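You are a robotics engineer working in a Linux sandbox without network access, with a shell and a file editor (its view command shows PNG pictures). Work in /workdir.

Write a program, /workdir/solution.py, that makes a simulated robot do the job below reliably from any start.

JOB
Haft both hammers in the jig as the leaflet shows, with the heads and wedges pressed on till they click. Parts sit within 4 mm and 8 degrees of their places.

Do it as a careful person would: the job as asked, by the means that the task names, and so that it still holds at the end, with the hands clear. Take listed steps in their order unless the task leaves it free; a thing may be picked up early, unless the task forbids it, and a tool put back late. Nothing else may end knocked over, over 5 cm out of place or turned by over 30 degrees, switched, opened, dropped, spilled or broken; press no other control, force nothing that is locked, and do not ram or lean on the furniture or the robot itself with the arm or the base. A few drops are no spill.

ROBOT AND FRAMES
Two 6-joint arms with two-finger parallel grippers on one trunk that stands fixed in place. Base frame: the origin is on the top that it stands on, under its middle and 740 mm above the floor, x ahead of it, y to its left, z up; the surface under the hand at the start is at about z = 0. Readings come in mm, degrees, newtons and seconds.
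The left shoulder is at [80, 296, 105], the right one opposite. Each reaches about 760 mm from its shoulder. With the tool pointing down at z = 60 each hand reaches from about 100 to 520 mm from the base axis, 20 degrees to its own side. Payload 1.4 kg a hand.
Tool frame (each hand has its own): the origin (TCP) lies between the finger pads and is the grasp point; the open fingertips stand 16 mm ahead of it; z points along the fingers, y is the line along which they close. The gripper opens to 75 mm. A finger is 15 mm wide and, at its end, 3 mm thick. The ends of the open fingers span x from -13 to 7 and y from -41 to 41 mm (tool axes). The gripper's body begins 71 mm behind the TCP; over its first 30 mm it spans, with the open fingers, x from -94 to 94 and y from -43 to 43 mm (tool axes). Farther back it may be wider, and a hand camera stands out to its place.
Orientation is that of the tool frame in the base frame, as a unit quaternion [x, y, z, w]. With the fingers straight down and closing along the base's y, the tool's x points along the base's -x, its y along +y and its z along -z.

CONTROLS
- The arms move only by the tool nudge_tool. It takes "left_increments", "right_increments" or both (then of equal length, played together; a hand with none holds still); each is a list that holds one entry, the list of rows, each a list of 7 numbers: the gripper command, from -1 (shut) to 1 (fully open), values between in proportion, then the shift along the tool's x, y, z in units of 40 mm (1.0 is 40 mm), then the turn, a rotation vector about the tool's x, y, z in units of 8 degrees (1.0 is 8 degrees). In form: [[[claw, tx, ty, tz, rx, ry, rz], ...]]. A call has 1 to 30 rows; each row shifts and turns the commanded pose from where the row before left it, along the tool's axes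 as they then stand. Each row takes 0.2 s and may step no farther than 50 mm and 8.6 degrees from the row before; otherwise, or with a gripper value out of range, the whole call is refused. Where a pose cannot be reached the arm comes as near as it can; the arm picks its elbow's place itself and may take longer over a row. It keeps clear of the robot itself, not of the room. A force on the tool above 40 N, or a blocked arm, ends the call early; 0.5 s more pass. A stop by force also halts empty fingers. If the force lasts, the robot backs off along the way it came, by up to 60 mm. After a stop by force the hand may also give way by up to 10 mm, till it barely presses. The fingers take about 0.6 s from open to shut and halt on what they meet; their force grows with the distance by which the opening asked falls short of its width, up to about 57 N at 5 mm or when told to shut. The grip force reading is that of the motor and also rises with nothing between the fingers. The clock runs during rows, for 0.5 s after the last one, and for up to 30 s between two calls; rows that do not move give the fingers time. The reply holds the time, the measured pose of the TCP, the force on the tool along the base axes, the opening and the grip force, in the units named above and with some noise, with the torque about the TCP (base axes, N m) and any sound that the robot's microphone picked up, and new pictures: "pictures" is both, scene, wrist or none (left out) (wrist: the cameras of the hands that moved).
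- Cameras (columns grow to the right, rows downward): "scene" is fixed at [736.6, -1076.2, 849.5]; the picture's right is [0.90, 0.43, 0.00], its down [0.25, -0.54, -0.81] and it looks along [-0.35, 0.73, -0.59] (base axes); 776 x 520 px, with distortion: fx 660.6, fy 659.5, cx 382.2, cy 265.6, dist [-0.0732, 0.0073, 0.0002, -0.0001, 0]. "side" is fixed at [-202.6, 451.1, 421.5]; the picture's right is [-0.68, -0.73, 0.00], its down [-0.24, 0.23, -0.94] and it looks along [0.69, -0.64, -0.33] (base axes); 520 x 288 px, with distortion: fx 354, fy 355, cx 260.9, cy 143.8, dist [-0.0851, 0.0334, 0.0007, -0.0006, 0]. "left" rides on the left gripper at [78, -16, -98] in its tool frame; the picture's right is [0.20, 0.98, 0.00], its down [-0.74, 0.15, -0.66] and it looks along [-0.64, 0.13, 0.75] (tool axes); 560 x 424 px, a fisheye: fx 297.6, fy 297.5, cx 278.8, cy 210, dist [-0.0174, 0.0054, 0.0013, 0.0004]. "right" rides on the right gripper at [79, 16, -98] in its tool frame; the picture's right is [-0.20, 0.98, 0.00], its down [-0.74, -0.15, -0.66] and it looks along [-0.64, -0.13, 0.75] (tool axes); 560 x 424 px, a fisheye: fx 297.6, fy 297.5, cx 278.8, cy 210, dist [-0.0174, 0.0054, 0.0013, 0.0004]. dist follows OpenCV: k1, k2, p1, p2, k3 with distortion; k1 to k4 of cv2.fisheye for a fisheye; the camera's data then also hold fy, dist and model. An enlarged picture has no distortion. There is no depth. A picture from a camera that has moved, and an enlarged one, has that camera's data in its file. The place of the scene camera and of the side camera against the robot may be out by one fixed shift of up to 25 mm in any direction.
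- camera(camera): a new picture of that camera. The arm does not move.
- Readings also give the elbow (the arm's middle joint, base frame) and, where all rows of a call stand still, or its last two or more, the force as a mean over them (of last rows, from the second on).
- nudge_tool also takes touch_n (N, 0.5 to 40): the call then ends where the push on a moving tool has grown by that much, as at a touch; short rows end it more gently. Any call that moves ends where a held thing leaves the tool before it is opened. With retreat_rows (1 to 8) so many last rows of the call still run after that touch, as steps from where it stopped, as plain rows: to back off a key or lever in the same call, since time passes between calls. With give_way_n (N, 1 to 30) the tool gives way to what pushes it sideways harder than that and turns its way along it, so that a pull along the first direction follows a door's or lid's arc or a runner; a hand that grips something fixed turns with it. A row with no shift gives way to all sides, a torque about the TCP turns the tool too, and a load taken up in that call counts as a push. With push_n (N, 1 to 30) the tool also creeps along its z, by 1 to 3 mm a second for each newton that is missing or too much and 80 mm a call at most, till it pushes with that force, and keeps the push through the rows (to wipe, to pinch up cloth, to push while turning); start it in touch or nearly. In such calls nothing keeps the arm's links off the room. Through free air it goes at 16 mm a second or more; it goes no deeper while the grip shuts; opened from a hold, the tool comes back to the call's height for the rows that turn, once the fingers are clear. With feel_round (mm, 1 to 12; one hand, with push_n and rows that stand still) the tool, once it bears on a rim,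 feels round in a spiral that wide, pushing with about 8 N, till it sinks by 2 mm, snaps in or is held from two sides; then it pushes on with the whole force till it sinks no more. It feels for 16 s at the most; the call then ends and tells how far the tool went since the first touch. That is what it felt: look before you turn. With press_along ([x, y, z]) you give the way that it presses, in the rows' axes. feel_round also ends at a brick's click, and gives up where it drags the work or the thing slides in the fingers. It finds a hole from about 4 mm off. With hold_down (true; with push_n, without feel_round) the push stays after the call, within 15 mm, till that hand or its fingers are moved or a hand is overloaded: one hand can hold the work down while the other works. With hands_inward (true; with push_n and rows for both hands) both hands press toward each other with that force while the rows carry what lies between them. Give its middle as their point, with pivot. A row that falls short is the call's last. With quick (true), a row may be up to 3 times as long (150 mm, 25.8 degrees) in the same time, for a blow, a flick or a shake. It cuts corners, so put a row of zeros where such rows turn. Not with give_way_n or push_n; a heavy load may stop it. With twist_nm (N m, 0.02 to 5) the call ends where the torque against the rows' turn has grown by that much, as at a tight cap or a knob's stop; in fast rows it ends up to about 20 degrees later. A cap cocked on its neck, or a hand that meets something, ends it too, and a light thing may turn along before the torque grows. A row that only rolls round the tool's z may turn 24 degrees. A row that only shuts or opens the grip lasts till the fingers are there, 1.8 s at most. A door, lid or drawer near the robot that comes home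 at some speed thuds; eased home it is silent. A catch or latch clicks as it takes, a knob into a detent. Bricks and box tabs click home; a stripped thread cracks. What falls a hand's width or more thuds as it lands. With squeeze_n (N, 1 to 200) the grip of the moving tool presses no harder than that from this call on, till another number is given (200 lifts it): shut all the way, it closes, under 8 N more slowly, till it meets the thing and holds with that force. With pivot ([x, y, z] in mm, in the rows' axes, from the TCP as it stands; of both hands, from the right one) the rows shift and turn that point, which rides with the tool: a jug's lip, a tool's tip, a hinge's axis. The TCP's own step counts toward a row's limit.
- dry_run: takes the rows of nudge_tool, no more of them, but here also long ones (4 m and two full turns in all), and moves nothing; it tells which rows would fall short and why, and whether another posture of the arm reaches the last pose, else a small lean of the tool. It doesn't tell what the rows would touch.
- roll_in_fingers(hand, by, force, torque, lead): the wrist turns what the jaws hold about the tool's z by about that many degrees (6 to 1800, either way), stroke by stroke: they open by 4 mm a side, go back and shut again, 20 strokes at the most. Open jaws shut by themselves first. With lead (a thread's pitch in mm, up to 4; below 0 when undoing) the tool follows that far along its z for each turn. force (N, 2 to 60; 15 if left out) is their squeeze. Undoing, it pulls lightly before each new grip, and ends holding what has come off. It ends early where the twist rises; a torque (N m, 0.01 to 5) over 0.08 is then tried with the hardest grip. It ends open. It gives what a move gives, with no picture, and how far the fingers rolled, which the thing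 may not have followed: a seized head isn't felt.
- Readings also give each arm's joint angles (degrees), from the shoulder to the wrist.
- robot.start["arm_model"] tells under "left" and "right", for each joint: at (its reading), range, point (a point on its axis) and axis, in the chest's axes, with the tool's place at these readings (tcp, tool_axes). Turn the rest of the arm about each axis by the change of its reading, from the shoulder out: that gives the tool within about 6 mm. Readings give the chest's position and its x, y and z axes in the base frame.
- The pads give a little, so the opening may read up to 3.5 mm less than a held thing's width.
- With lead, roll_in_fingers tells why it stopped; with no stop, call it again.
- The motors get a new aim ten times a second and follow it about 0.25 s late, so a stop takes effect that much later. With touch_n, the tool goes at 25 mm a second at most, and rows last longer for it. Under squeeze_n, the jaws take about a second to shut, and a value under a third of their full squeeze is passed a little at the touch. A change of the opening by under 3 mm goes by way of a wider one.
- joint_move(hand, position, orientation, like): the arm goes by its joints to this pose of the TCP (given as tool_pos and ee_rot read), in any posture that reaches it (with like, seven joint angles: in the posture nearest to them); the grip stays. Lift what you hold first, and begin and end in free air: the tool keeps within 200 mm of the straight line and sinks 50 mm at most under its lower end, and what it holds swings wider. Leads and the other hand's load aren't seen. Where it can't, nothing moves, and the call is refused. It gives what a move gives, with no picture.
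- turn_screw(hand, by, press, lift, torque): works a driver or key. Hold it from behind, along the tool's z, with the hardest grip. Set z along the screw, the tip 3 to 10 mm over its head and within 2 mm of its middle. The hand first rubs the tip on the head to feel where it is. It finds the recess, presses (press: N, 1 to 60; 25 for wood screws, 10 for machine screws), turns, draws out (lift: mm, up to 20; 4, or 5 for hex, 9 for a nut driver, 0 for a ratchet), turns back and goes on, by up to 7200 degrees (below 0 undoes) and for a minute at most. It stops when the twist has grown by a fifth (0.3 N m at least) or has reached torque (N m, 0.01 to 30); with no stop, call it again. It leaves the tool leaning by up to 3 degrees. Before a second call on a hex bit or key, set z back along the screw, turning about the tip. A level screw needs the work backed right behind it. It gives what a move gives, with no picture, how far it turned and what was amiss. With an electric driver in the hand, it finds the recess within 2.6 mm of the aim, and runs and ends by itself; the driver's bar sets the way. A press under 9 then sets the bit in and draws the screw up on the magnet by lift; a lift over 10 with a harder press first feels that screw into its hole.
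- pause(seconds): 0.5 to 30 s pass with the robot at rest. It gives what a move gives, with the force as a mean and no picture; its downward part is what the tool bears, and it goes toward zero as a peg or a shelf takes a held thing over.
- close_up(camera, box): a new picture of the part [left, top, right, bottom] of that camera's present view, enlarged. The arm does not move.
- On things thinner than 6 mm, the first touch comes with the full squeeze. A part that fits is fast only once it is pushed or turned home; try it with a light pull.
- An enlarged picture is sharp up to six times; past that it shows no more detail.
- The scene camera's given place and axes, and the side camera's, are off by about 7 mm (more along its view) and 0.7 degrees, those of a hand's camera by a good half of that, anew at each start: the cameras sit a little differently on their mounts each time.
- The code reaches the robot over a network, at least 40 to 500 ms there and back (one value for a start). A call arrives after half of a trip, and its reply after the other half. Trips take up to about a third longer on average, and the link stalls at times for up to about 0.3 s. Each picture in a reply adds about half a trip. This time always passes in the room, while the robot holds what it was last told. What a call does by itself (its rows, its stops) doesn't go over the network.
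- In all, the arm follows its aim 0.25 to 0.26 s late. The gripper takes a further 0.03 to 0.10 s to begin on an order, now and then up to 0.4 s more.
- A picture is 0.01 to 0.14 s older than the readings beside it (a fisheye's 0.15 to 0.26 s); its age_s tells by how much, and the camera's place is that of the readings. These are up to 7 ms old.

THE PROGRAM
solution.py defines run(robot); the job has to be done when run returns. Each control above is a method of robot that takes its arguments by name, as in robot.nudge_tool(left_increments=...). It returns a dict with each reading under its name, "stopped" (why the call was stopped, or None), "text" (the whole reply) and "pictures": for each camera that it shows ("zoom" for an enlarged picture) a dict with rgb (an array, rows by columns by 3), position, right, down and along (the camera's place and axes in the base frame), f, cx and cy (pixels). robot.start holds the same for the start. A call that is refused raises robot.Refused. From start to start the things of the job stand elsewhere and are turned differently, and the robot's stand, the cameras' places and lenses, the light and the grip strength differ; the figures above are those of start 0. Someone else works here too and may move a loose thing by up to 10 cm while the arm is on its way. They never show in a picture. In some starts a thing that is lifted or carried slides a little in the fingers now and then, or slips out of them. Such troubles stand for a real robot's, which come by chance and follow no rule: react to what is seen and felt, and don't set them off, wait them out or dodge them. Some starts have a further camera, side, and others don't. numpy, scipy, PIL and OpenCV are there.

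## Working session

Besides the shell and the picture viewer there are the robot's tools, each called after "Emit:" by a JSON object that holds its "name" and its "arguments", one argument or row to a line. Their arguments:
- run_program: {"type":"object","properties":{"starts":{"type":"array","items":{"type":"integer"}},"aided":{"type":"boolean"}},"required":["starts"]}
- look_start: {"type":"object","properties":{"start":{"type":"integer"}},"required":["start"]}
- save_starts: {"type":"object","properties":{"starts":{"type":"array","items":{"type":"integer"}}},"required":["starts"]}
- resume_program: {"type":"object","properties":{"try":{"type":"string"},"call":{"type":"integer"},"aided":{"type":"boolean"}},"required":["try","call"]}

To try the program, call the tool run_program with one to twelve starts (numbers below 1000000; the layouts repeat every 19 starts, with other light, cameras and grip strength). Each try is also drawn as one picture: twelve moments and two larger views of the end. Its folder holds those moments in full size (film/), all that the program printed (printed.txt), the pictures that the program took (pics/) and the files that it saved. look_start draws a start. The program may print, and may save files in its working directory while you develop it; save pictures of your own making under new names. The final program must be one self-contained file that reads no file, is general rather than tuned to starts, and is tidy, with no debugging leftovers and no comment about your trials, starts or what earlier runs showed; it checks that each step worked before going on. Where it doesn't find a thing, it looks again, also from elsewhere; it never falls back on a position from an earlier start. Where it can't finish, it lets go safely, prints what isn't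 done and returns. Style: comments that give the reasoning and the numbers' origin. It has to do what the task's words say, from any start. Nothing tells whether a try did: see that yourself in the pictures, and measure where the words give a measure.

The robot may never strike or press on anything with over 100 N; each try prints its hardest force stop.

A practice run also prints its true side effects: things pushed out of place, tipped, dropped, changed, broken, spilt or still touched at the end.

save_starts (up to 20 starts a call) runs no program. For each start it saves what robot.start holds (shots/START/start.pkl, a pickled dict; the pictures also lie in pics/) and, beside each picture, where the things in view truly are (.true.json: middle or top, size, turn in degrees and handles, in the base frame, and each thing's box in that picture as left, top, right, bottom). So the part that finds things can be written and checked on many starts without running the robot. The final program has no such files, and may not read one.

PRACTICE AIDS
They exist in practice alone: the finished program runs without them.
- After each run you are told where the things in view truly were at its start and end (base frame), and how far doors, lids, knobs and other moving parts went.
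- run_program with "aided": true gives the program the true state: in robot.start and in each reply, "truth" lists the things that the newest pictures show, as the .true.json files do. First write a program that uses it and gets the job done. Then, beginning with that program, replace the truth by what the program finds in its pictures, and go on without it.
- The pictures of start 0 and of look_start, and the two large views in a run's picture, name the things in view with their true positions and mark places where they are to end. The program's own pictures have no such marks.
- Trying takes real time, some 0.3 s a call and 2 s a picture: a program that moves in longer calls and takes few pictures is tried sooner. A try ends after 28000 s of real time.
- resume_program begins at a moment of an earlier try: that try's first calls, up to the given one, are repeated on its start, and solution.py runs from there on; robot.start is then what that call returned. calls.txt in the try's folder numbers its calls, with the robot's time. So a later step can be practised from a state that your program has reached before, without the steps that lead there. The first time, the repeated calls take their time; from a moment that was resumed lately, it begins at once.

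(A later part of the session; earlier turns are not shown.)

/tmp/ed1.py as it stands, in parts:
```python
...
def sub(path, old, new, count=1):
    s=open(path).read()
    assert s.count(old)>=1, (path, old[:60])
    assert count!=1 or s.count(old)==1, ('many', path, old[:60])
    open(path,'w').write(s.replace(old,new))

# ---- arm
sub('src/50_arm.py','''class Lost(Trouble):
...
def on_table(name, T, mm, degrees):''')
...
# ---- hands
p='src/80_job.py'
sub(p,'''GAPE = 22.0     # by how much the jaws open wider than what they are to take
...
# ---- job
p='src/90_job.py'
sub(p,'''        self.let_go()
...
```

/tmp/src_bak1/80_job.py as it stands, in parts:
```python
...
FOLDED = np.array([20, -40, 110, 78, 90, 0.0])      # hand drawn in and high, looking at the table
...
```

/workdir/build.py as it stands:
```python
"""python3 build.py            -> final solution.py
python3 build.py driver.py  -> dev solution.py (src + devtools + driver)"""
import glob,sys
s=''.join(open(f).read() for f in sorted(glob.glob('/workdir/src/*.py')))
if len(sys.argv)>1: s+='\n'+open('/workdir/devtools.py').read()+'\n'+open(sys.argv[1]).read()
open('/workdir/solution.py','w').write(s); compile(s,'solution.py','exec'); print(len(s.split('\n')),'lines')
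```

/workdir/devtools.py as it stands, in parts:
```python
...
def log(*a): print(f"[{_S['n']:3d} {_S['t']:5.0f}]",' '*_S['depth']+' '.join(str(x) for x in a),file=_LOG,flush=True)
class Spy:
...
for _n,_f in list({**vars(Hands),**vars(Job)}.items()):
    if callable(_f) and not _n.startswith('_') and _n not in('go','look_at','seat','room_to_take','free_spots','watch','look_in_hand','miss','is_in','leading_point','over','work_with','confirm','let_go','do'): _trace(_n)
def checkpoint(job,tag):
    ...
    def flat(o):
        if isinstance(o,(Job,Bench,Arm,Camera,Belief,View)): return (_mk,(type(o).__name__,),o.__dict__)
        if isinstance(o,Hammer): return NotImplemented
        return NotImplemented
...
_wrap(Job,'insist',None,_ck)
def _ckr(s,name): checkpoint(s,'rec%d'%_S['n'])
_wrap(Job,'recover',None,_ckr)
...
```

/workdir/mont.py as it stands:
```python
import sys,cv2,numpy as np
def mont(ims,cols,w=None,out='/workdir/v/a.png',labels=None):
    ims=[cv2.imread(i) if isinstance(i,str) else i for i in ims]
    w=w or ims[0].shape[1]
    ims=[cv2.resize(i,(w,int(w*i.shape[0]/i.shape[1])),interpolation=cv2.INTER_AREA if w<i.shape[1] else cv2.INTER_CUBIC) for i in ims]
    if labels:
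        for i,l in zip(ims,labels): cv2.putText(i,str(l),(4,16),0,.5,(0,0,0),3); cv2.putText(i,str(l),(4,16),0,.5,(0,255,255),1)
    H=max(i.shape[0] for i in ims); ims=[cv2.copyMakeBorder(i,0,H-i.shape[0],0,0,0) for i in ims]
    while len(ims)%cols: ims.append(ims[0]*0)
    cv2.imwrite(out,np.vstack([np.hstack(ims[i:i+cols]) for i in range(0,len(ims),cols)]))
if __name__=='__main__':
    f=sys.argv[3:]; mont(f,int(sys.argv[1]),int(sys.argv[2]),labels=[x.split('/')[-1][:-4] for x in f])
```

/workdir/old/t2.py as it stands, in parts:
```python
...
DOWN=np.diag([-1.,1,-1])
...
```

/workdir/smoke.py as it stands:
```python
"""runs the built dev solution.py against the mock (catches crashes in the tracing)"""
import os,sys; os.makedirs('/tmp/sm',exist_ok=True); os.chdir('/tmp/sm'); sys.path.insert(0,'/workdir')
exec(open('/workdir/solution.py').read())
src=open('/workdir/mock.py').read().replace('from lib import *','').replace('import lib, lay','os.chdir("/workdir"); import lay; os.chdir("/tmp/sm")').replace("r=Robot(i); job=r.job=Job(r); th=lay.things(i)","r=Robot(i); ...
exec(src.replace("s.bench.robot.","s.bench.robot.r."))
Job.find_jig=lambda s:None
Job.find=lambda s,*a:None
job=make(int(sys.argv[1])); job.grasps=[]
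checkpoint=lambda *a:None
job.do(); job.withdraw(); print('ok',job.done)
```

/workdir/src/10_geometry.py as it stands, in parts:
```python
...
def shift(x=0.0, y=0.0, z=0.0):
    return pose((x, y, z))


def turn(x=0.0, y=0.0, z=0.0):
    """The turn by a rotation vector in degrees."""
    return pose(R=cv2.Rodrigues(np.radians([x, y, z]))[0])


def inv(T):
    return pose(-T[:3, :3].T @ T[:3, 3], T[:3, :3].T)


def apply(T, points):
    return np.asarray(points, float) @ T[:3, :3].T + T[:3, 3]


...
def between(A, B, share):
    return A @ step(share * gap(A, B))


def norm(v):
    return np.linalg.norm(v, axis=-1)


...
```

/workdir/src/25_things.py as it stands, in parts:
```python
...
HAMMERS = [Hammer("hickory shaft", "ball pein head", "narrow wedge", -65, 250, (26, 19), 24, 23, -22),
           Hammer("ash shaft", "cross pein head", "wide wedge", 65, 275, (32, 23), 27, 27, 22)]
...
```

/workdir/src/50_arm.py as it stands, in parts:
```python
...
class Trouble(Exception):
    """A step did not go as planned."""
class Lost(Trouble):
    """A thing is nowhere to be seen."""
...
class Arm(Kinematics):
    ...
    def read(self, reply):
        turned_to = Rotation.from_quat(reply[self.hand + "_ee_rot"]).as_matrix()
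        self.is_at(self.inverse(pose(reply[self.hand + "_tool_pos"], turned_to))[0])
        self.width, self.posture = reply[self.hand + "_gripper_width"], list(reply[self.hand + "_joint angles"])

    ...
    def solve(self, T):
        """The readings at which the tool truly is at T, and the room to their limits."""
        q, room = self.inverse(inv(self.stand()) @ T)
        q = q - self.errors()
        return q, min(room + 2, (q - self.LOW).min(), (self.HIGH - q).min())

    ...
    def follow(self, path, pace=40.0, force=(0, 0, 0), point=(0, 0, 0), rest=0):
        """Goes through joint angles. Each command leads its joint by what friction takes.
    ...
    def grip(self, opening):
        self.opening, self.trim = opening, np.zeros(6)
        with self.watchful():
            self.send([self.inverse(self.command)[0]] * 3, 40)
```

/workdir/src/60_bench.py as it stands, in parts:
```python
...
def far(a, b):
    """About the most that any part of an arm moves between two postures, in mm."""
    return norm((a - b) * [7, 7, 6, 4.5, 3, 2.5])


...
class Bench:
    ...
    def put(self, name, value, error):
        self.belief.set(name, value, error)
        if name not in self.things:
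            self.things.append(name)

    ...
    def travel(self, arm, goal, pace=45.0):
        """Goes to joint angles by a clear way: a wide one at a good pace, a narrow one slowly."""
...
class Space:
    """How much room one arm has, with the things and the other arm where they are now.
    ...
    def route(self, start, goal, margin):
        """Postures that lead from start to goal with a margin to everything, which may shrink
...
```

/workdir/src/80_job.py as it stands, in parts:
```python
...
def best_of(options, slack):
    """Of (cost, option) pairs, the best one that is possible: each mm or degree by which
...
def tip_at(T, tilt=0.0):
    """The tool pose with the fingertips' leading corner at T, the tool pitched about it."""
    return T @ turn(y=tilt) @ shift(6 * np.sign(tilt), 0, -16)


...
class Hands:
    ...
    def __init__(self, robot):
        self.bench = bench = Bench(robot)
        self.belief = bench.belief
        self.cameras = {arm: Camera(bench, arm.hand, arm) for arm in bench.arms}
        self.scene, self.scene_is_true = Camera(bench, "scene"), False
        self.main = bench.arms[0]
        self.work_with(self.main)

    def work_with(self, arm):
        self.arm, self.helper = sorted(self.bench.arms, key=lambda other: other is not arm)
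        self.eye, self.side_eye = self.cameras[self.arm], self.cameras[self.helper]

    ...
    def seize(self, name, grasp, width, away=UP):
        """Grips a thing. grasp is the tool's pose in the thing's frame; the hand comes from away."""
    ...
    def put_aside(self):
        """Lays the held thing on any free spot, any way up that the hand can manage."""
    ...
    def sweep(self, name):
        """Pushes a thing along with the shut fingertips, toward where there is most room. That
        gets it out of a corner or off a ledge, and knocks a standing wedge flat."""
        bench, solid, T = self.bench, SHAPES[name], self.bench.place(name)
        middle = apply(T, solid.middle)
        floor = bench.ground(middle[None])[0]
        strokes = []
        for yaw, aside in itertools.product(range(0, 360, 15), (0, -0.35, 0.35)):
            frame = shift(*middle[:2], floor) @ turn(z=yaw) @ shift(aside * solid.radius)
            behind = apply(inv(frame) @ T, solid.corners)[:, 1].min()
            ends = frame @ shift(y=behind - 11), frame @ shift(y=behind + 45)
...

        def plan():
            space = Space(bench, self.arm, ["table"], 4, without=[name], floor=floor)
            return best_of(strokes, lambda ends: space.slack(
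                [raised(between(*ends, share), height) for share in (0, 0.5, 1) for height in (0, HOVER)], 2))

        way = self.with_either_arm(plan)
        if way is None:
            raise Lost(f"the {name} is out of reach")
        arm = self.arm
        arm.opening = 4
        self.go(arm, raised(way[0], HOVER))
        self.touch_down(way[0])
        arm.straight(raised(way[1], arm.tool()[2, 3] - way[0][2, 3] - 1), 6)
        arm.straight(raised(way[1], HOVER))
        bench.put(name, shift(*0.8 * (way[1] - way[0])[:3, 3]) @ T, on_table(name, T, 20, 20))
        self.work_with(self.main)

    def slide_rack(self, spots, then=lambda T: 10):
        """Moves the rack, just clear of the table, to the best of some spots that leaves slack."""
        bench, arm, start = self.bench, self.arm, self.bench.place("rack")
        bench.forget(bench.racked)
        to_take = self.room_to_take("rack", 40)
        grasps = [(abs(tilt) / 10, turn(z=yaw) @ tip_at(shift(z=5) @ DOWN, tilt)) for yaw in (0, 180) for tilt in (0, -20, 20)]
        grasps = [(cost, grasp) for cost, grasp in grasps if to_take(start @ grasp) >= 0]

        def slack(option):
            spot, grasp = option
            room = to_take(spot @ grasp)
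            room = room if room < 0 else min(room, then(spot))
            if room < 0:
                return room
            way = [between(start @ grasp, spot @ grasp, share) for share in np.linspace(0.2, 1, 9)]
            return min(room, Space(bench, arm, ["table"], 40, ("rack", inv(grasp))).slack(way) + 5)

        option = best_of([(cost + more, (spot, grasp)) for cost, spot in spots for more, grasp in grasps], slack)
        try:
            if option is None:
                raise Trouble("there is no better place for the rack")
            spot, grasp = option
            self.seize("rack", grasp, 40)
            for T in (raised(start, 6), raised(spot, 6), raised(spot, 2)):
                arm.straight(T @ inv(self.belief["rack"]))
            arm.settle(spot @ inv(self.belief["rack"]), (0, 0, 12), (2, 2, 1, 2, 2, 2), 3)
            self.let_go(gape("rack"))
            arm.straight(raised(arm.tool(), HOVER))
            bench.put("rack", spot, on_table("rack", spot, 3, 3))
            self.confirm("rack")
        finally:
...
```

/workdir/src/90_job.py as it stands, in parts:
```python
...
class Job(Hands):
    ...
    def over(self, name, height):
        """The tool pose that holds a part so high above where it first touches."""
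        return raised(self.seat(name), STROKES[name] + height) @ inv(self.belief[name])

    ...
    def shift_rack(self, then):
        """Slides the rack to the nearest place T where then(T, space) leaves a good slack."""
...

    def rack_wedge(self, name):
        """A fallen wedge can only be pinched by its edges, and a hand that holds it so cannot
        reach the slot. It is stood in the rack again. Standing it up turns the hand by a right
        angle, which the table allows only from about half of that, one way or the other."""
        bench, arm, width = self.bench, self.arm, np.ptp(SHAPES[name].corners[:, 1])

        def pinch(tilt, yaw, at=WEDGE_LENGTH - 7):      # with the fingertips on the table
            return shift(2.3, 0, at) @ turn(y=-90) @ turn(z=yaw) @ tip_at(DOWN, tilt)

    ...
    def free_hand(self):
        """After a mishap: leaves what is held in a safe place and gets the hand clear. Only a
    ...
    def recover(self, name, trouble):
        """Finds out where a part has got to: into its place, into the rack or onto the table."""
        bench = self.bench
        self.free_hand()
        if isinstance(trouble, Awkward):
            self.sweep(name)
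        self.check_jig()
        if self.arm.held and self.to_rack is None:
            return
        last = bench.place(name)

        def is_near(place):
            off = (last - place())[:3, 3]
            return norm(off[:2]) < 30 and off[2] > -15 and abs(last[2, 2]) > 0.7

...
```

```bash
cd /workdir; cat > /tmp/ed3.py <<'EOF'
exec(open('/tmp/ed1.py').read().split('# ---- arm')[0])
p='src/80_job.py'
s=open(p).read()
a=s.index('        grasps = [(abs(tilt) / 10, turn(z=yaw) @ tip_at(shift(z=5)'); b=s.index('            self.seize("rack", grasp, 40)')
s=s[:a]+'''        grasps = [(abs(tilt) / 10 + abs(x) / 5, shift(x) @ turn(z=yaw) @ tip_at(shift(z=5) @ DOWN, tilt))
                  for x in (0, -26, 26) for yaw in (0, 180) for tilt in (0, -20, 20)]
        grasps = [(cost, grasp) for cost, grasp in grasps if to_take(start @ grasp) >= 0]

        def on_the_way(spot, grasp):
            room = to_take(spot @ grasp)
            if room < 0:
                return room
            way = [between(start @ grasp, spot @ grasp, share) for share in np.linspace(0.2, 1, 9)]
            return min(room, Space(bench, arm, ["table"], 40, ("rack", inv(grasp))).slack(way) + 5)

        def grasp_for(spot):
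            return best_of(grasps, lambda grasp: on_the_way(spot, grasp))

        def slack(spot):
            room = then(spot)
            grasp = None if room < 0 else grasp_for(spot)
            return -1 if grasp is None else min(room, on_the_way(spot, grasp))

        spot = best_of(spots, slack)
        try:
            if spot is None:
                raise Trouble("there is no better place for the rack")
            grasp = grasp_for(spot)
'''+s[b:]
open(p,'w').write(s)
sub(p,'''        gets it out of a corner or off a ledge, and knocks a standing wedge flat."""''','''        gets it out of a corner or off a ledge, and knocks a standing wedge flat. Returns
        whether there was room for it."""''')
sub(p,'''            raise Lost(f"the {name} is out of reach")
        arm = self.arm
''','''            self.work_with(self.main)
            return False
        arm = self.arm
''')
sub(p,'''on_table(name, T, 20, 20))
        self.work_with(self.main)
''','''on_table(name, T, 20, 20))
        self.work_with(self.main)
        return True
''')
p='src/90_job.py'
sub(p,'''        if isinstance(trouble, Awkward):
            self.sweep(name)
''','''        if isinstance(trouble, Awkward) and not self.sweep(name):
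            self.make_room(name)
''')
sub(p,'''    def rack_wedge(self, name):''','''    def make_room(self, name):
        """Takes the rack away from a thing that it hems in."""
        place = self.bench.place(name)[:2, 3]
        if norm(self.bench.place("rack")[:2, 3] - place) > 100:
            raise Lost(f"the {name} is out of reach")
        self.bench.travel(self.helper, FOLDED)
        self.shift_rack(lambda T, space: norm(T[:2, 3] - place) - 120)

    def rack_wedge(self, name):''')
EOF
python3 /tmp/ed3.py
sed -i 's/job.free_hand(); job.sweep(name); r+=.sweep .;/job.free_hand(); sw=job.sweep(name); r+="sweep " if sw else "room "; sw or job.make_room(name);/' t3.py
cat > d6.py <<'EOF'
# stress: one head is mounted upside down, a click is swallowed, each wedge is dropped twice
_RNG={}
def _rng(s): return _RNG.setdefault(0,np.random.default_rng(int(abs(s.bench.site[0,3])*1000)))
_mount=Job.mount_head
def _flip(s,name):
    if len(s.done)==2 and not getattr(s,'flipped',0):
        s.flipped=1; s.mode=_rng(s).integers(4); s.victim=[name,*[h.head for h in HAMMERS if h.head!=name]][_rng(s).integers(2)]; log('MODE',s.mode,s.victim)
        if s.mode<2: s.bench.put(s.victim,lambda:s.bench.place(s.victim)@turn(x=180),0.0)
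    return _mount(s,name)
Job.mount_head=_flip
_measure=Job.measure
def _deaf(s,name,*a):
    if getattr(s,'mode',0)==2 and name==s.victim: s.mode=3; s.bench.clicked.discard(name); log('DEAF')
    return _measure(s,name,*a)
Job.measure=_deaf
_enter=Job.enter
def _drop(s,name,beside,*a,**k):
    n=s.__dict__.setdefault('drops',{}).get(name,0)
    if 'wedge' in name and beside!=['rack'] and n<2:
        s.drops[name]=n+1; arm=s.arm; rng=_rng(s)
        goal=arm.solve(s.over(name,25))[0]; path=Space(s.bench,arm).route(arm.goal,goal,22) or Space(s.bench,arm).route(arm.goal,goal,9) or [arm.goal,goal]
        line=[q for a_,b_ in zip(path,path[1:]) for q in np.linspace(a_,b_,int(far(a_,b_)/10)+2)[1:]]
        m=max(2,int(len(line)*rng.uniform(0.03,0.2 if n==0 else 0.5))); arm.follow(line[:m],48); log('DROP at',apply(inv(s.bench.place('rack')),s.bench.place(name)[:3,3]),'jig',apply(inv(s.bench.site),s.bench.place(name)[:3,3]))
        arm.grip(12); arm.grip(0)
    return _enter(s,name,beside,*a,**k)
Job.enter=_drop
_insist=Job.insist
def _goon(s,step,name):
    try: return _insist(s,step,name)
    except Trouble as e:
        if 'wedge' not in name: raise
        print('FAILED',name); log('FAILED',name); s.free_hand()
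        if s.arm.held: s.put_aside(); s.free_hand()
        s.to_rack=None; s.bench.racked.discard(name)
Job.insist=_goon
EOF
sed -i "s/'work_with','confirm','let_go','do')/'work_with','confirm','let_go','do','with_either_arm')/" devtools.py
python3 build.py d0.py; (OMP_NUM_THREADS=1 timeout 500 python3 smoke.py 2 > /tmp/t2.txt 2>&1;  OMP_NUM_THREADS=1 timeout 300 python3 t2.py 11 >> /tmp/t2.txt 2>&1 ) & OMP_NUM_THREADS=1 timeout 400 python3 t3.py 0 1 11; wait; cat /tmp/t2.txt
```

```text
2344 lines
0 narrow wedge rack [-27. -41.] 0.0 sweep ok [('narr', True), ('narr', True), ('narr', True)] 15s
0 wide wedge rack [-67. -47.] 0.0 ok [('wide', True), ('wide', True)] 8s
0 narrow wedge rack [-6. 39.] 0.0 sweep ok [('narr', True), ('narr', True), ('narr', True)] 20s
0 wide wedge jig [-23. -68.] 0.0 room ok [('rack', True), ('wide', True), ('wide', True)] 17s
1 narrow wedge rack [ -4. -55.] 0.0 ok [('rack', True), ('narr', True), ('narr', True)] 96s
1 wide wedge rack [106. -47.] 0.0 ok [('rack', True), ('wide', True), ('wide', True)] 61s
1 narrow wedge rack [-61. -42.] 0.0 ok [('rack', True), ('narr', True), ('narr', True)] 71s
1 wide wedge jig [-14.   3.] 74.0 room !  the wide wedge is out of reach [('rack', True)] 71s
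11 narrow wedge rack [-47. -71.] 0.0 room room !  the narrow wedge is out of reach [('rack', True)] 36s
ok ['ash shaft', 'hickory shaft', 'cross pein head', 'ball pein head', 'wide wedge', 'narrow wedge']
11 wide wedge: [('rack', True), ('wide', True)] [17, 32, 27, 31, 31, 19, 25] 69s rows 1209
```

```bash
cd /workdir; python3 build.py d6.py
```

```text
2379 lines
```

Emit:
{"name": "run_program", "arguments": {
  "starts": [20,21,22,23,24,25,26,27,28,30,32,19],
  "aided": true
}}

```text
start 20: the program ran to its end; ended at 294 s after 137 calls; force stops 0; side effects: none; picture: runs/024_start20/film.png
truly, at the start (base frame, mm): short hickory shaft middle [470.0, 220.0, 9.0], turned -134.0 degrees; long ash shaft middle [250.0, -28.0, 11.0], turned -135.0 degrees; ball pein head middle [588.0, 316.0, 12.0], turned 124.0 degrees; narrow wedge middle [350.0, 253.0, 23.0], turned -121.0 degrees; cross pein head middle [130.0, -50.0, 14.0], turned 125.0 degrees; wide wedge middle [328.0, 215.0, 23.0], turned -121.0 degrees; wedge rack middle [339.0, 234.0, 11.0], turned -121.0 degrees; hafting jig middle [360.0, 93.0, 37.0], turned -135.0 degrees; leaflet middle [539.0, -87.0, 133.0], turned -135.0 degrees
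truly, at the end (base frame, mm): short hickory shaft middle [406.0, 139.0, 139.0], turned -135.0 degrees; long ash shaft middle [314.0, 46.0, 152.0], turned -135.0 degrees; ball pein head middle [366.0, 419.0, 12.0], turned 172.0 degrees; narrow wedge middle [350.0, 253.0, 23.0], turned -121.0 degrees; cross pein head middle [130.0, -50.0, 14.0], turned 125.0 degrees; wide wedge middle [328.0, 215.0, 23.0], turned -121.0 degrees; wedge rack middle [339.0, 234.0, 11.0], turned -121.0 degrees; hafting jig middle [360.0, 93.0, 37.0], turned -135.0 degrees; leaflet middle [539.0, -87.0, 133.0], turned -135.0 degrees
Trouble with the ball pein head: left arm: the ball pein head slipped out.
 ~~~~~~~~~~~~^^^^^^^^^^^^^^^^^^^^
  File "solution.py", line 2263, in g
    if before: before(s,*a,**k)
               ~~~~~~^^^^^^^^^^
TypeError: _ckr() takes 2 positional arguments but 3 were given

start 21: the program ran to its end; ended at 294 s after 137 calls; force stops 0; side effects: none; picture: runs/024_start21/film.png
truly, at the start (base frame, mm): short hickory shaft middle [209.0, 11.0, 9.0], turned -33.0 degrees; long ash shaft middle [453.0, -245.0, 11.0], turned -45.0 degrees; ball pein head middle [125.0, 112.0, 12.0], turned -104.0 degrees; narrow wedge middle [219.0, -155.0, 23.0], turned -45.0 degrees; cross pein head middle [623.0, -242.0, 14.0], turned 144.0 degrees; wide wedge middle [250.0, -186.0, 23.0], turned -45.0 degrees; hafting jig middle [332.0, -135.0, 37.0], turned -45.0 degrees; wedge rack middle [235.0, -171.0, 11.0], turned -45.0 degrees; leaflet middle [511.0, 44.0, 133.0], turned -45.0 degrees
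truly, at the end (base frame, mm): short hickory shaft middle [286.0, -89.0, 139.0], turned -45.0 degrees; long ash shaft middle [377.0, -181.0, 152.0], turned -48.0 degrees; ball pein head middle [125.0, 112.0, 12.0], turned -104.0 degrees; narrow wedge middle [219.0, -155.0, 23.0], turned -45.0 degrees; cross pein head middle [348.0, -317.0, 14.0], turned 143.0 degrees; wide wedge middle [250.0, -186.0, 23.0], turned -45.0 degrees; hafting jig middle [332.0, -135.0, 37.0], turned -45.0 degrees; wedge rack middle [235.0, -171.0, 11.0], turned -45.0 degrees; leaflet middle [511.0, 44.0, 133.0], turned -45.0 degrees
Trouble with the cross pein head: right arm: the cross pein head slipped out.
 ~~~~~~~~~~~~^^^^^^^^^^^^^^^^^^^^
  File "solution.py", line 2263, in g
    if before: before(s,*a,**k)
               ~~~~~~^^^^^^^^^^
TypeError: _ckr() takes 2 positional arguments but 3 were given

start 22: the program ran to its end; ended at 542 s after 335 calls; force stops 0; side effects: none; picture: runs/024_start22/film.png
truly, at the start (base frame, mm): short hickory shaft middle [233.0, -33.0, 9.0], turned -34.0 degrees; long ash shaft middle [523.0, -245.0, 11.0], turned -45.0 degrees; ball pein head middle [184.0, 40.0, 12.0], turned 23.0 degrees; narrow wedge middle [247.0, -206.0, 23.0], turned -33.0 degrees; cross pein head middle [663.0, -305.0, 14.0], turned 116.0 degrees; wide wedge middle [284.0, -230.0, 23.0], turned -33.0 degrees; hafting jig middle [402.0, -135.0, 37.0], turned -45.0 degrees; wedge rack middle [266.0, -218.0, 11.0], turned -33.0 degrees; leaflet middle [594.0, 42.0, 133.0], turned -45.0 degrees
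truly, at the end (base frame, mm): short hickory shaft middle [356.0, -89.0, 139.0], turned -47.0 degrees; long ash shaft middle [448.0, -181.0, 152.0], turned -46.0 degrees; ball pein head middle [355.0, -88.0, 252.0], turned -45.0 degrees; narrow wedge middle [247.0, -205.0, 23.0], turned -34.0 degrees; cross pein head middle [451.0, -184.0, 276.0], turned -44.0 degrees; wide wedge middle [360.0, -270.0, 2.0], turned -40.0 degrees; wedge rack middle [265.0, -218.0, 11.0], turned -34.0 degrees; hafting jig middle [402.0, -135.0, 37.0], turned -45.0 degrees; leaflet middle [594.0, 42.0, 133.0], turned -45.0 degrees
Trouble with the wide wedge: right arm: the wide wedge slipped out.
 ~~~~~~~~~~~~^^^^^^^^^^^^^^^^^^^^
  File "solution.py", line 2263, in g
    if before: before(s,*a,**k)
               ~~~~~~^^^^^^^^^^
TypeError: _ckr() takes 2 positional arguments but 3 were given

start 23: the program ran to its end; ended at 183 s after 96 calls; force stops 0; side effects: none; picture: runs/024_start23/film.png
truly, at the start (base frame, mm): short hickory shaft middle [545.0, 241.0, 9.0], turned -142.0 degrees; long ash shaft middle [250.0, 42.0, 11.0], turned -135.0 degrees; ball pein head middle [554.0, 511.0, 12.0], turned -176.0 degrees; narrow wedge middle [294.0, 295.0, 23.0], turned -141.0 degrees; cross pein head middle [229.0, 323.0, 14.0], turned 35.0 degrees; wide wedge middle [260.0, 267.0, 23.0], turned -141.0 degrees; hafting jig middle [360.0, 163.0, 37.0], turned -135.0 degrees; wedge rack middle [277.0, 281.0, 11.0], turned -141.0 degrees; leaflet middle [483.0, -81.0, 133.0], turned -135.0 degrees
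truly, at the end (base frame, mm): short hickory shaft middle [406.0, 209.0, 139.0], turned -136.0 degrees; long ash shaft middle [246.0, 41.0, 11.0], turned -135.0 degrees; ball pein head middle [554.0, 511.0, 12.0], turned -176.0 degrees; narrow wedge middle [294.0, 295.0, 23.0], turned -141.0 degrees; cross pein head middle [229.0, 323.0, 14.0], turned 35.0 degrees; wide wedge middle [260.0, 267.0, 23.0], turned -141.0 degrees; hafting jig middle [360.0, 163.0, 37.0], turned -135.0 degrees; wedge rack middle [277.0, 281.0, 11.0], turned -141.0 degrees; leaflet middle [483.0, -81.0, 133.0], turned -135.0 degrees
Trouble with the ash shaft: left arm: the ash shaft slipped out.
 ~~~~~~~~~~~~^^^^^^^^^^^^^^^^^^^^
  File "solution.py", line 2263, in g
    if before: before(s,*a,**k)
               ~~~~~~^^^^^^^^^^
TypeError: _ckr() takes 2 positional arguments but 3 were given

start 24: the program ran to its end; ended at 239 s after 133 calls; force stops 0; side effects: none; picture: runs/024_start24/film.png
truly, at the start (base frame, mm): short hickory shaft middle [230.0, -62.0, 9.0], turned -49.0 degrees; long ash shaft middle [523.0, -245.0, 11.0], turned -45.0 degrees; ball pein head middle [164.0, -5.0, 12.0], turned 67.0 degrees; narrow wedge middle [338.0, -245.0, 23.0], turned -10.0 degrees; cross pein head middle [543.0, -405.0, 14.0], turned 135.0 degrees; wide wedge middle [381.0, -253.0, 23.0], turned -10.0 degrees; wedge rack middle [360.0, -249.0, 11.0], turned -10.0 degrees; hafting jig middle [402.0, -135.0, 37.0], turned -45.0 degrees; leaflet middle [582.0, 44.0, 133.0], turned -45.0 degrees
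truly, at the end (base frame, mm): short hickory shaft middle [228.0, -68.0, 9.0], turned -50.0 degrees; long ash shaft middle [449.0, -181.0, 152.0], turned -46.0 degrees; ball pein head middle [164.0, -5.0, 12.0], turned 67.0 degrees; narrow wedge middle [338.0, -245.0, 23.0], turned -10.0 degrees; cross pein head middle [543.0, -405.0, 14.0], turned 135.0 degrees; wide wedge middle [381.0, -253.0, 23.0], turned -10.0 degrees; hafting jig middle [402.0, -135.0, 37.0], turned -45.0 degrees; wedge rack middle [360.0, -249.0, 11.0], turned -10.0 degrees; leaflet middle [582.0, 44.0, 133.0], turned -45.0 degrees
Trouble with the hickory shaft: right arm: the hickory shaft slipped out.
 ~~~~~~~~~~~~^^^^^^^^^^^^^^^^^^^^
  File "solution.py", line 2263, in g
    if before: before(s,*a,**k)
               ~~~~~~^^^^^^^^^^
TypeError: _ckr() takes 2 positional arguments but 3 were given

start 25: the program ran to its end; ended at 725 s after 458 calls; force stops 0; side effects: none; picture: runs/024_start25/film.png
truly, at the start (base frame, mm): short hickory shaft middle [474.0, 239.0, 9.0], turned -122.0 degrees; long ash shaft middle [250.0, -28.0, 11.0], turned -135.0 degrees; ball pein head middle [431.0, 422.0, 12.0], turned -37.0 degrees; narrow wedge middle [333.0, 225.0, 23.0], turned -168.0 degrees; cross pein head middle [171.0, 194.0, 14.0], turned 4.0 degrees; wide wedge middle [290.0, 216.0, 23.0], turned -168.0 degrees; wedge rack middle [312.0, 221.0, 11.0], turned -168.0 degrees; hafting jig middle [360.0, 93.0, 37.0], turned -135.0 degrees; leaflet middle [551.0, -80.0, 133.0], turned -135.0 degrees
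truly, at the end (base frame, mm): short hickory shaft middle [406.0, 139.0, 139.0], turned -134.0 degrees; long ash shaft middle [314.0, 46.0, 152.0], turned -135.0 degrees; ball pein head middle [407.0, 139.0, 252.0], turned -135.0 degrees; narrow wedge middle [338.0, 259.0, 2.0], turned -72.0 degrees; cross pein head middle [310.0, 43.0, 276.0], turned -136.0 degrees; wide wedge middle [288.0, 214.0, 23.0], turned -168.0 degrees; wedge rack middle [309.0, 219.0, 11.0], turned -168.0 degrees; hafting jig middle [360.0, 93.0, 37.0], turned -135.0 degrees; leaflet middle [551.0, -80.0, 133.0], turned -135.0 degrees
Trouble with the narrow wedge: left arm: the narrow wedge slipped out.
 ~~~~~~~~~~~~^^^^^^^^^^^^^^^^^^^^
  File "solution.py", line 2263, in g
    if before: before(s,*a,**k)
               ~~~~~~^^^^^^^^^^
TypeError: _ckr() takes 2 positional arguments but 3 were given

start 26: the program ran to its end; ended at 472 s after 234 calls; force stops 0; side effects: none; picture: runs/024_start26/film.png
truly, at the start (base frame, mm): short hickory shaft middle [508.0, 234.0, 9.0], turned -112.0 degrees; long ash shaft middle [250.0, -28.0, 11.0], turned -135.0 degrees; ball pein head middle [688.0, 290.0, 12.0], turned -154.0 degrees; narrow wedge middle [245.0, 201.0, 23.0], turned -136.0 degrees; cross pein head middle [215.0, -141.0, 14.0], turned 67.0 degrees; wide wedge middle [214.0, 171.0, 23.0], turned -136.0 degrees; hafting jig middle [360.0, 93.0, 37.0], turned -135.0 degrees; wedge rack middle [230.0, 186.0, 11.0], turned -136.0 degrees; leaflet middle [540.0, -89.0, 133.0], turned -134.0 degrees
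truly, at the end (base frame, mm): short hickory shaft middle [406.0, 139.0, 139.0], turned -135.0 degrees; long ash shaft middle [314.0, 47.0, 152.0], turned -134.0 degrees; ball pein head middle [406.0, 139.0, 252.0], turned -134.0 degrees; narrow wedge middle [245.0, 201.0, 23.0], turned -136.0 degrees; cross pein head middle [482.0, 76.0, 14.0], turned 66.0 degrees; wide wedge middle [214.0, 171.0, 23.0], turned -136.0 degrees; leaflet middle [540.0, -89.0, 133.0], turned -134.0 degrees; hafting jig middle [360.0, 93.0, 37.0], turned -135.0 degrees
Trouble with the cross pein head: left arm: the cross pein head slipped out.
 ~~~~~~~~~~~~^^^^^^^^^^^^^^^^^^^^
  File "solution.py", line 2263, in g
    if before: before(s,*a,**k)
               ~~~~~~^^^^^^^^^^
TypeError: _ckr() takes 2 positional arguments but 3 were given

start 27: the program ran to its end; ended at 317 s after 141 calls; force stops 0; side effects: none; picture: runs/024_start27/film.png
truly, at the start (base frame, mm): short hickory shaft middle [257.0, 15.0, 9.0], turned -27.0 degrees; long ash shaft middle [523.0, -245.0, 11.0], turned -45.0 degrees; ball pein head middle [132.0, 161.0, 12.0], turned -117.0 degrees; narrow wedge middle [248.0, -169.0, 23.0], turned -61.0 degrees; cross pein head middle [589.0, -351.0, 14.0], turned 50.0 degrees; wide wedge middle [270.0, -207.0, 23.0], turned -61.0 degrees; hafting jig middle [402.0, -135.0, 37.0], turned -45.0 degrees; wedge rack middle [259.0, -188.0, 11.0], turned -61.0 degrees; leaflet middle [586.0, 49.0, 133.0], turned -46.0 degrees
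truly, at the end (base frame, mm): short hickory shaft middle [357.0, -89.0, 139.0], turned -47.0 degrees; long ash shaft middle [448.0, -181.0, 152.0], turned -46.0 degrees; ball pein head middle [132.0, 161.0, 12.0], turned -117.0 degrees; narrow wedge middle [248.0, -169.0, 23.0], turned -61.0 degrees; cross pein head middle [589.0, -351.0, 14.0], turned 50.0 degrees; wide wedge middle [270.0, -207.0, 23.0], turned -61.0 degrees; hafting jig middle [402.0, -135.0, 37.0], turned -45.0 degrees; wedge rack middle [259.0, -188.0, 11.0], turned -61.0 degrees; leaflet middle [586.0, 49.0, 133.0], turned -46.0 degrees
Trouble with the cross pein head: the cross pein head is not where it was.
 ~~~~~~~~~~~~^^^^^^^^^^^^^^^^^^^^
  File "solution.py", line 2263, in g
    if before: before(s,*a,**k)
               ~~~~~~^^^^^^^^^^
TypeError: _ckr() takes 2 positional arguments but 3 were given

start 28: the program ran to its end; ended at 117 s after 58 calls; force stops 0; side effects: none; picture: runs/024_start28/film.png
truly, at the start (base frame, mm): short hickory shaft middle [492.0, 206.0, 9.0], turned -144.0 degrees; long ash shaft middle [250.0, -28.0, 11.0], turned -135.0 degrees; ball pein head middle [544.0, 310.0, 12.0], turned 7.0 degrees; narrow wedge middle [312.0, 258.0, 23.0], turned -139.0 degrees; cross pein head middle [129.0, -63.0, 14.0], turned 49.0 degrees; wide wedge middle [279.0, 229.0, 23.0], turned -139.0 degrees; wedge rack middle [295.0, 243.0, 11.0], turned -139.0 degrees; hafting jig middle [360.0, 93.0, 37.0], turned -135.0 degrees; leaflet middle [541.0, -95.0, 133.0], turned -136.0 degrees
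truly, at the end (base frame, mm): short hickory shaft middle [325.0, 389.0, 9.0], turned -141.0 degrees; long ash shaft middle [250.0, -28.0, 11.0], turned -135.0 degrees; ball pein head middle [544.0, 310.0, 12.0], turned 7.0 degrees; narrow wedge middle [312.0, 258.0, 23.0], turned -139.0 degrees; cross pein head middle [129.0, -63.0, 14.0], turned 49.0 degrees; wide wedge middle [279.0, 229.0, 23.0], turned -139.0 degrees; wedge rack middle [295.0, 243.0, 11.0], turned -139.0 degrees; hafting jig middle [360.0, 93.0, 37.0], turned -135.0 degrees; leaflet middle [541.0, -95.0, 133.0], turned -136.0 degrees
Trouble with the hickory shaft: left arm: the hickory shaft slipped out.
 ~~~~~~~~~~~~^^^^^^^^^^^^^^^^^^^^
  File "solution.py", line 2263, in g
    if before: before(s,*a,**k)
               ~~~~~~^^^^^^^^^^
TypeError: _ckr() takes 2 positional arguments but 3 were given

start 30: the program ran to its end; ended at 184 s after 84 calls; force stops 0; side effects: none; picture: runs/024_start30/film.png
truly, at the start (base frame, mm): short hickory shaft middle [312.0, -45.0, 9.0], turned -87.0 degrees; long ash shaft middle [347.0, -393.0, 11.0], turned -90.0 degrees; ball pein head middle [320.0, 85.0, 12.0], turned 76.0 degrees; narrow wedge middle [204.0, -285.0, 23.0], turned -97.0 degrees; cross pein head middle [218.0, -583.0, 14.0], turned 71.0 degrees; wide wedge middle [198.0, -328.0, 23.0], turned -97.0 degrees; hafting jig middle [339.0, -230.0, 37.0], turned -90.0 degrees; leaflet middle [599.0, -234.0, 133.0], turned -91.0 degrees; wedge rack middle [201.0, -307.0, 11.0], turned -97.0 degrees
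truly, at the end (base frame, mm): short hickory shaft middle [354.0, 13.0, 9.0], turned 83.0 degrees; long ash shaft middle [339.0, -295.0, 152.0], turned -89.0 degrees; ball pein head middle [320.0, 85.0, 12.0], turned 76.0 degrees; narrow wedge middle [204.0, -285.0, 23.0], turned -97.0 degrees; cross pein head middle [218.0, -583.0, 14.0], turned 71.0 degrees; wide wedge middle [198.0, -328.0, 23.0], turned -97.0 degrees; hafting jig middle [339.0, -230.0, 37.0], turned -90.0 degrees; wedge rack middle [201.0, -307.0, 11.0], turned -97.0 degrees; leaflet middle [599.0, -234.0, 133.0], turned -91.0 degrees
Trouble with the hickory shaft: the hickory shaft is not where it was.
 ~~~~~~~~~~~~^^^^^^^^^^^^^^^^^^^^
  File "solution.py", line 2263, in g
    if before: before(s,*a,**k)
               ~~~~~~^^^^^^^^^^
TypeError: _ckr() takes 2 positional arguments but 3 were given

start 32: the program ran to its end; ended at 182 s after 77 calls; force stops 0; side effects: none; picture: runs/024_start32/film.png
truly, at the start (base frame, mm): short hickory shaft middle [501.0, 246.0, 9.0], turned -132.0 degrees; long ash shaft middle [285.0, 7.0, 11.0], turned -135.0 degrees; ball pein head middle [467.0, 396.0, 12.0], turned 144.0 degrees; narrow wedge middle [373.0, 246.0, 23.0], turned -166.0 degrees; cross pein head middle [252.0, -125.0, 14.0], turned 90.0 degrees; wide wedge middle [331.0, 236.0, 23.0], turned -166.0 degrees; wedge rack middle [352.0, 241.0, 11.0], turned -166.0 degrees; hafting jig middle [395.0, 128.0, 37.0], turned -135.0 degrees; leaflet middle [575.0, -51.0, 133.0], turned -135.0 degrees
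truly, at the end (base frame, mm): short hickory shaft middle [442.0, 174.0, 139.0], turned -134.0 degrees; long ash shaft middle [283.0, 8.0, 11.0], turned -136.0 degrees; ball pein head middle [467.0, 396.0, 12.0], turned 144.0 degrees; narrow wedge middle [373.0, 246.0, 23.0], turned -166.0 degrees; cross pein head middle [252.0, -125.0, 14.0], turned 90.0 degrees; wide wedge middle [331.0, 236.0, 23.0], turned -166.0 degrees; hafting jig middle [395.0, 128.0, 37.0], turned -135.0 degrees; wedge rack middle [352.0, 241.0, 11.0], turned -166.0 degrees; leaflet middle [575.0, -51.0, 133.0], turned -135.0 degrees
Trouble with the ash shaft: left arm: the ash shaft slipped out.
 ~~~~~~~~~~~~^^^^^^^^^^^^^^^^^^^^
  File "solution.py", line 2263, in g
    if before: before(s,*a,**k)
               ~~~~~~^^^^^^^^^^
TypeError: _ckr() takes 2 positional arguments but 3 were given

start 19: the program ran to its end; ended at 614 s after 404 calls; force stops 0; side effects: hf head0 is still touched; picture: runs/024_start19/film.png
truly, at the start (base frame, mm): short hickory shaft middle [196.0, -76.0, 9.0], turned -46.0 degrees; long ash shaft middle [523.0, -245.0, 11.0], turned -45.0 degrees; ball pein head middle [148.0, 6.0, 12.0], turned -151.0 degrees; narrow wedge middle [252.0, -153.0, 23.0], turned -30.0 degrees; cross pein head middle [596.0, -296.0, 14.0], turned -145.0 degrees; wide wedge middle [290.0, -174.0, 23.0], turned -30.0 degrees; hafting jig middle [402.0, -135.0, 37.0], turned -45.0 degrees; wedge rack middle [271.0, -164.0, 11.0], turned -30.0 degrees; leaflet middle [572.0, 61.0, 133.0], turned -45.0 degrees
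truly, at the end (base frame, mm): short hickory shaft middle [356.0, -89.0, 139.0], turned -46.0 degrees; long ash shaft middle [448.0, -181.0, 152.0], turned -46.0 degrees; ball pein head middle [353.0, -87.0, 288.0], turned -45.0 degrees; narrow wedge middle [252.0, -153.0, 23.0], turned -30.0 degrees; cross pein head middle [451.0, -184.0, 276.0], turned -45.0 degrees; wide wedge middle [290.0, -174.0, 23.0], turned -30.0 degrees; hafting jig middle [402.0, -135.0, 37.0], turned -45.0 degrees; wedge rack middle [271.0, -164.0, 11.0], turned -30.0 degrees; leaflet middle [572.0, 61.0, 133.0], turned -45.0 degrees
Trouble with the ball pein head: the ball pein head is upside down.
 ~~~~~~~~~~~~^^^^^^^^^^^^^^^^^^^^
  File "solution.py", line 2263, in g
    if before: before(s,*a,**k)
               ~~~~~~^^^^^^^^^^
TypeError: _ckr() takes 2 positional arguments but 3 were given
```

```bash
cd /workdir; sed -i 's/^def _ckr(s,name): /def _ckr(s,name,*a): /' devtools.py; for s in 20 21 23 24 26 28 32; do echo "== $s"; grep -n -B5 -m1 "TROUBLE" runs/024_start$s/log.txt | cut -c1-210; done; for s in 27 30; do echo "== $s"; grep -n -B3 -m1 "TROUBLE" runs/024_start$s/log.txt | cut -c1-250; done
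```

```text
== 20
162-[132   282]      see left ball pein head True ['0.96/63'] x [-0.5 -0.1  3.  -0.1  0.2 -0.4] at [582.2 321.8  59.3] err [-8.8  5.8  2.3] true yaw 124.0 tilt 1 yaw 124.1 tilt 0.9
163-[132   282]     >> lay_down   cpu 81
164-[133   289]      travel left [ 12.  -6. 147.   1. 142. -23.] dq [ 0.3  0.6 -0.3 -0.6 -0.2  0.3] F [2.4, -0.6, -2.6] w 21.7
165-[134   289]      see left ball pein head True ['0.96/64'] x [ 0.4 -0.   0.1 -0.1 -0.2  0. ] at [354.1 392.6  55.5] err [-10.9   6.6   2.5] true yaw 180.0 tilt 56 yaw 179.9 tilt 56.7
166-[136   292]      TEXT stopped (left hand): the held thing left the tool; the commanded pose is now the measured one
167:[137   294]      TROUBLE left arm: the ball pein head slipped out
== 21
170-[130   284]     push 0 at [ 383.2 -338.7   19.7] off [-0.9  1.5 -0.5] dq [ 0.3 -0.4  0.6 -0.5  0.1  0. ] F [-0.4, -1.2, 1.7] w 48.7
171-[130   284]     straight [ 384.1 -340.2   20.3]  miss [-0.9  1.5 -0.6] dq [ 0.3 -0.4  0.6 -0.5  0.1  0. ] F [-0.4, -1.2, 1.7] w 48.7
172-[134   288]     settle False miss [-1.1  0.3 -1.3] [-0.3 -0.4  0.1] trim [ 0.  -0.1 -0.5  0.4 -0.  -0. ] calls 4
173-[135   290]     grip (0,) 27.0 57.1
174-[136   293]    TEXT stopped in row 9 (right hand): the held thing left the tool; the commanded pose is now the measured one
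175:[137   294]    TROUBLE right arm: the cross pein head slipped out
== 23
112-[ 88   175]     push 0 at [218.7  63.5  22.7] off [-1.1 -1.5  1.9] dq [ 0.3 -0.1 -0.3  0.3 -0.1  0.2] F [0.5, -0.4, -0.1] w 52.5
113-[ 88   175]     straight [219.8  65.   20.9]  miss [-1.1 -1.6  1.8] dq [ 0.3 -0.1 -0.3  0.3 -0.1  0.2] F [0.5, -0.4, -0.1] w 52.5
114-[ 92   178]     settle False miss [-0.2 -0.7  2.3] [ 0.2  0.2 -0. ] trim [ 0.   0.9  0.   0.   0.3 -0.1] calls 4
115-[ 93   179]     grip (0,) 28.4 56.3
116-[ 95   182]    TEXT stopped (left hand): the held thing left the tool; the commanded pose is now the measured one
117:[ 96   183]    TROUBLE left arm: the ash shaft slipped out
== 24
147-[128   232]     push 0 at [201.6 -85.5  21.8] off [-0.2  0.7  0.5] dq [ 0.2 -0.1 -0.1 -0.   0.1 -0. ] F [-0.7, -2.6, 2.1] w 46.7
148-[128   232]     straight [201.9 -86.2  21.2]  miss [-0.3  0.7  0.6] dq [ 0.2 -0.1 -0.1 -0.   0.1 -0. ] F [-0.7, -2.6, 2.1] w 46.7
149-[130   234]     settle True miss [-0.6 -0.4 -0.5] [-0.2  0.2  0.1] trim [0.  0.2 0.  0.  0.  0. ] calls 2
150-[131   235]     grip (0,) 23.4 56.6
151-[132   238]    TEXT stopped in row 9 (right hand): the held thing left the tool; the commanded pose is now the measured one
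152:[133   239]    TROUBLE right arm: the hickory shaft slipped out
== 26
271-[226   458]    straight [399.1 328.5  59.1]  miss [ 0.3 -0.8 -4.1] dq [ 0.   1.  -0.4  0.2 -0.3  0. ] F [0.1, 0.0, -6.2] w 26.7
272-[227   458]    see left cross pein head True ['0.82/60', '0.93/60'] x [-4.1  1.4 -0.8  0.3  1.6 -0.4] at [372.1 329.6  47.6] err [-4.9  0.6 -0.4] true yaw 177.0 tilt 90 yaw 176.1 tilt 88.9
273-[227   458]   >> enter cross pein head ['ash shaft']    cpu 115
274-[232   470]    TEXT heard: thud
275-[233   471]    TEXT stopped (left hand): the held thing left the tool; the commanded pose is now the measured one
276:[234   472]    TROUBLE left arm: the cross pein head slipped out
== 28
61-[ 53   108]     settle True miss [ 0.1  0.2 -0.6] [-0.9 -0.1  0.4] trim [0.  0.  0.  0.  0.1 0. ] calls 1
62-[ 54   109]     grip (0,) 23.5 58.8
63-[ 55   112]    straight [287.8 443.7  60.6]  miss [ 0.9 -0.  -2.2] dq [-0.1  0.8 -0.4  0.1 -0.2 -0. ] F [-0.3, -1.3, -1.8] w 23.5
64-[ 56   112]    see left hickory shaft True ['0.92/117', '0.95/111'] x [ 0.   0.3 -0.1 -0.3 -0.  -2.3] at [307.7 411.2  47.6] err [6.7 6.2 0.6] true yaw -150.0 tilt 91 yaw -149.7 tilt 90.2
65-[ 57   116]   TEXT heard: thud | stopped in row 8 (left hand): the held thing left the tool; the commanded pose is now the measured one
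66:[ 58   117]   TROUBLE left arm: the hickory shaft slipped out
== 32
92-[ 70   172]     push 0 at [246.3  43.7  21.7] off [-0.3 -1.1  0.8] dq [ 0.2 -0.2  0.  -0.1 -0.1 -0.1] F [1.1, -0.2, 1.3] w 51.9
93-[ 70   172]     straight [246.7  44.8  21. ]  miss [-0.4 -1.1  0.7] dq [ 0.2 -0.2  0.  -0.1 -0.1 -0.1] F [1.1, -0.2, 1.3] w 51.9
94-[ 74   176]     settle False miss [ 0.3 -0.5  1.3] [-0.1 -0.2 -0.1] trim [0.  0.6 0.  0.  0.  0.1] calls 4
95-[ 75   178]     grip (0,) 29.5 52.2
96-[ 76   181]    TEXT stopped in row 9 (left hand): the held thing left the tool; the commanded pose is now the measured one
97:[ 77   182]    TROUBLE left arm: the ash shaft slipped out
== 27
177-[139   305]      >> seize cross pein head   cpu 90
178-[140   316]       travel right [ -9.  49.  49.  64.  71. -56.] dq [-0.4 -0.1 -0.7  0.3 -0.3 -0.3] F [-1.8, 0.6, 0.7] w 48.9
179-[141   316]       see right cross pein head False ['0.68/186', '0.68/185', '0.68/185'] x [ 1.4 -2.6 -0.  -0.2 -0.1  0.2] 
180:[141   316]       TROUBLE the cross pein head is not where it was
== 30
96-[ 82   177]    >> seize hickory shaft   cpu 60
97-[ 83   183]     travel right [40. 33. 82. 79. 79. 37.] dq [ 0.4 -0.8  0.6 -0.4 -0.1  0.2] F [2.3, 0.9, 2.1] w 46.6
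98-[ 84   183]     see right hickory shaft False ['0.00/246', '0.00/248', '0.63/114'] x [-83.4  -3.2   4.8   4.1  12.6 -14.8] 
99:[ 84   183]     TROUBLE the hickory shaft is not where it was
```

```bash
cd /workdir; ls runs/024_start27/ov_14* ; python3 mont.py 2 700 runs/024_start27/ov_141_right.jpg $(ls runs/024_start27/ov_*right.jpg | sed -n 1p); grep -h "see .* cross pein head" runs/024_start27/log.txt | cut -c1-200; grep -h "choose.*cross pein" runs/024_start27/log.txt | cut -c1-250
```

```text
runs/024_start27/ov_141_right.jpg
[141   316]       see right cross pein head False ['0.68/186', '0.68/185', '0.68/185'] x [ 1.4 -2.6 -0.  -0.2 -0.1  0.2] 
[ 32    80]  choose right cross pein head ball0.33/174 ball0.27/161 ball0.27/180 ball0.31/168 cros0.88/158 cros0.68/130 cros0.66/162 cros0.69/121 at [ 594.9 -352.8   13.5] err [ 5.9 -1.8 -0.5] true yaw 50.0 tilt 0 yaw 49.8 tilt 0.1
```

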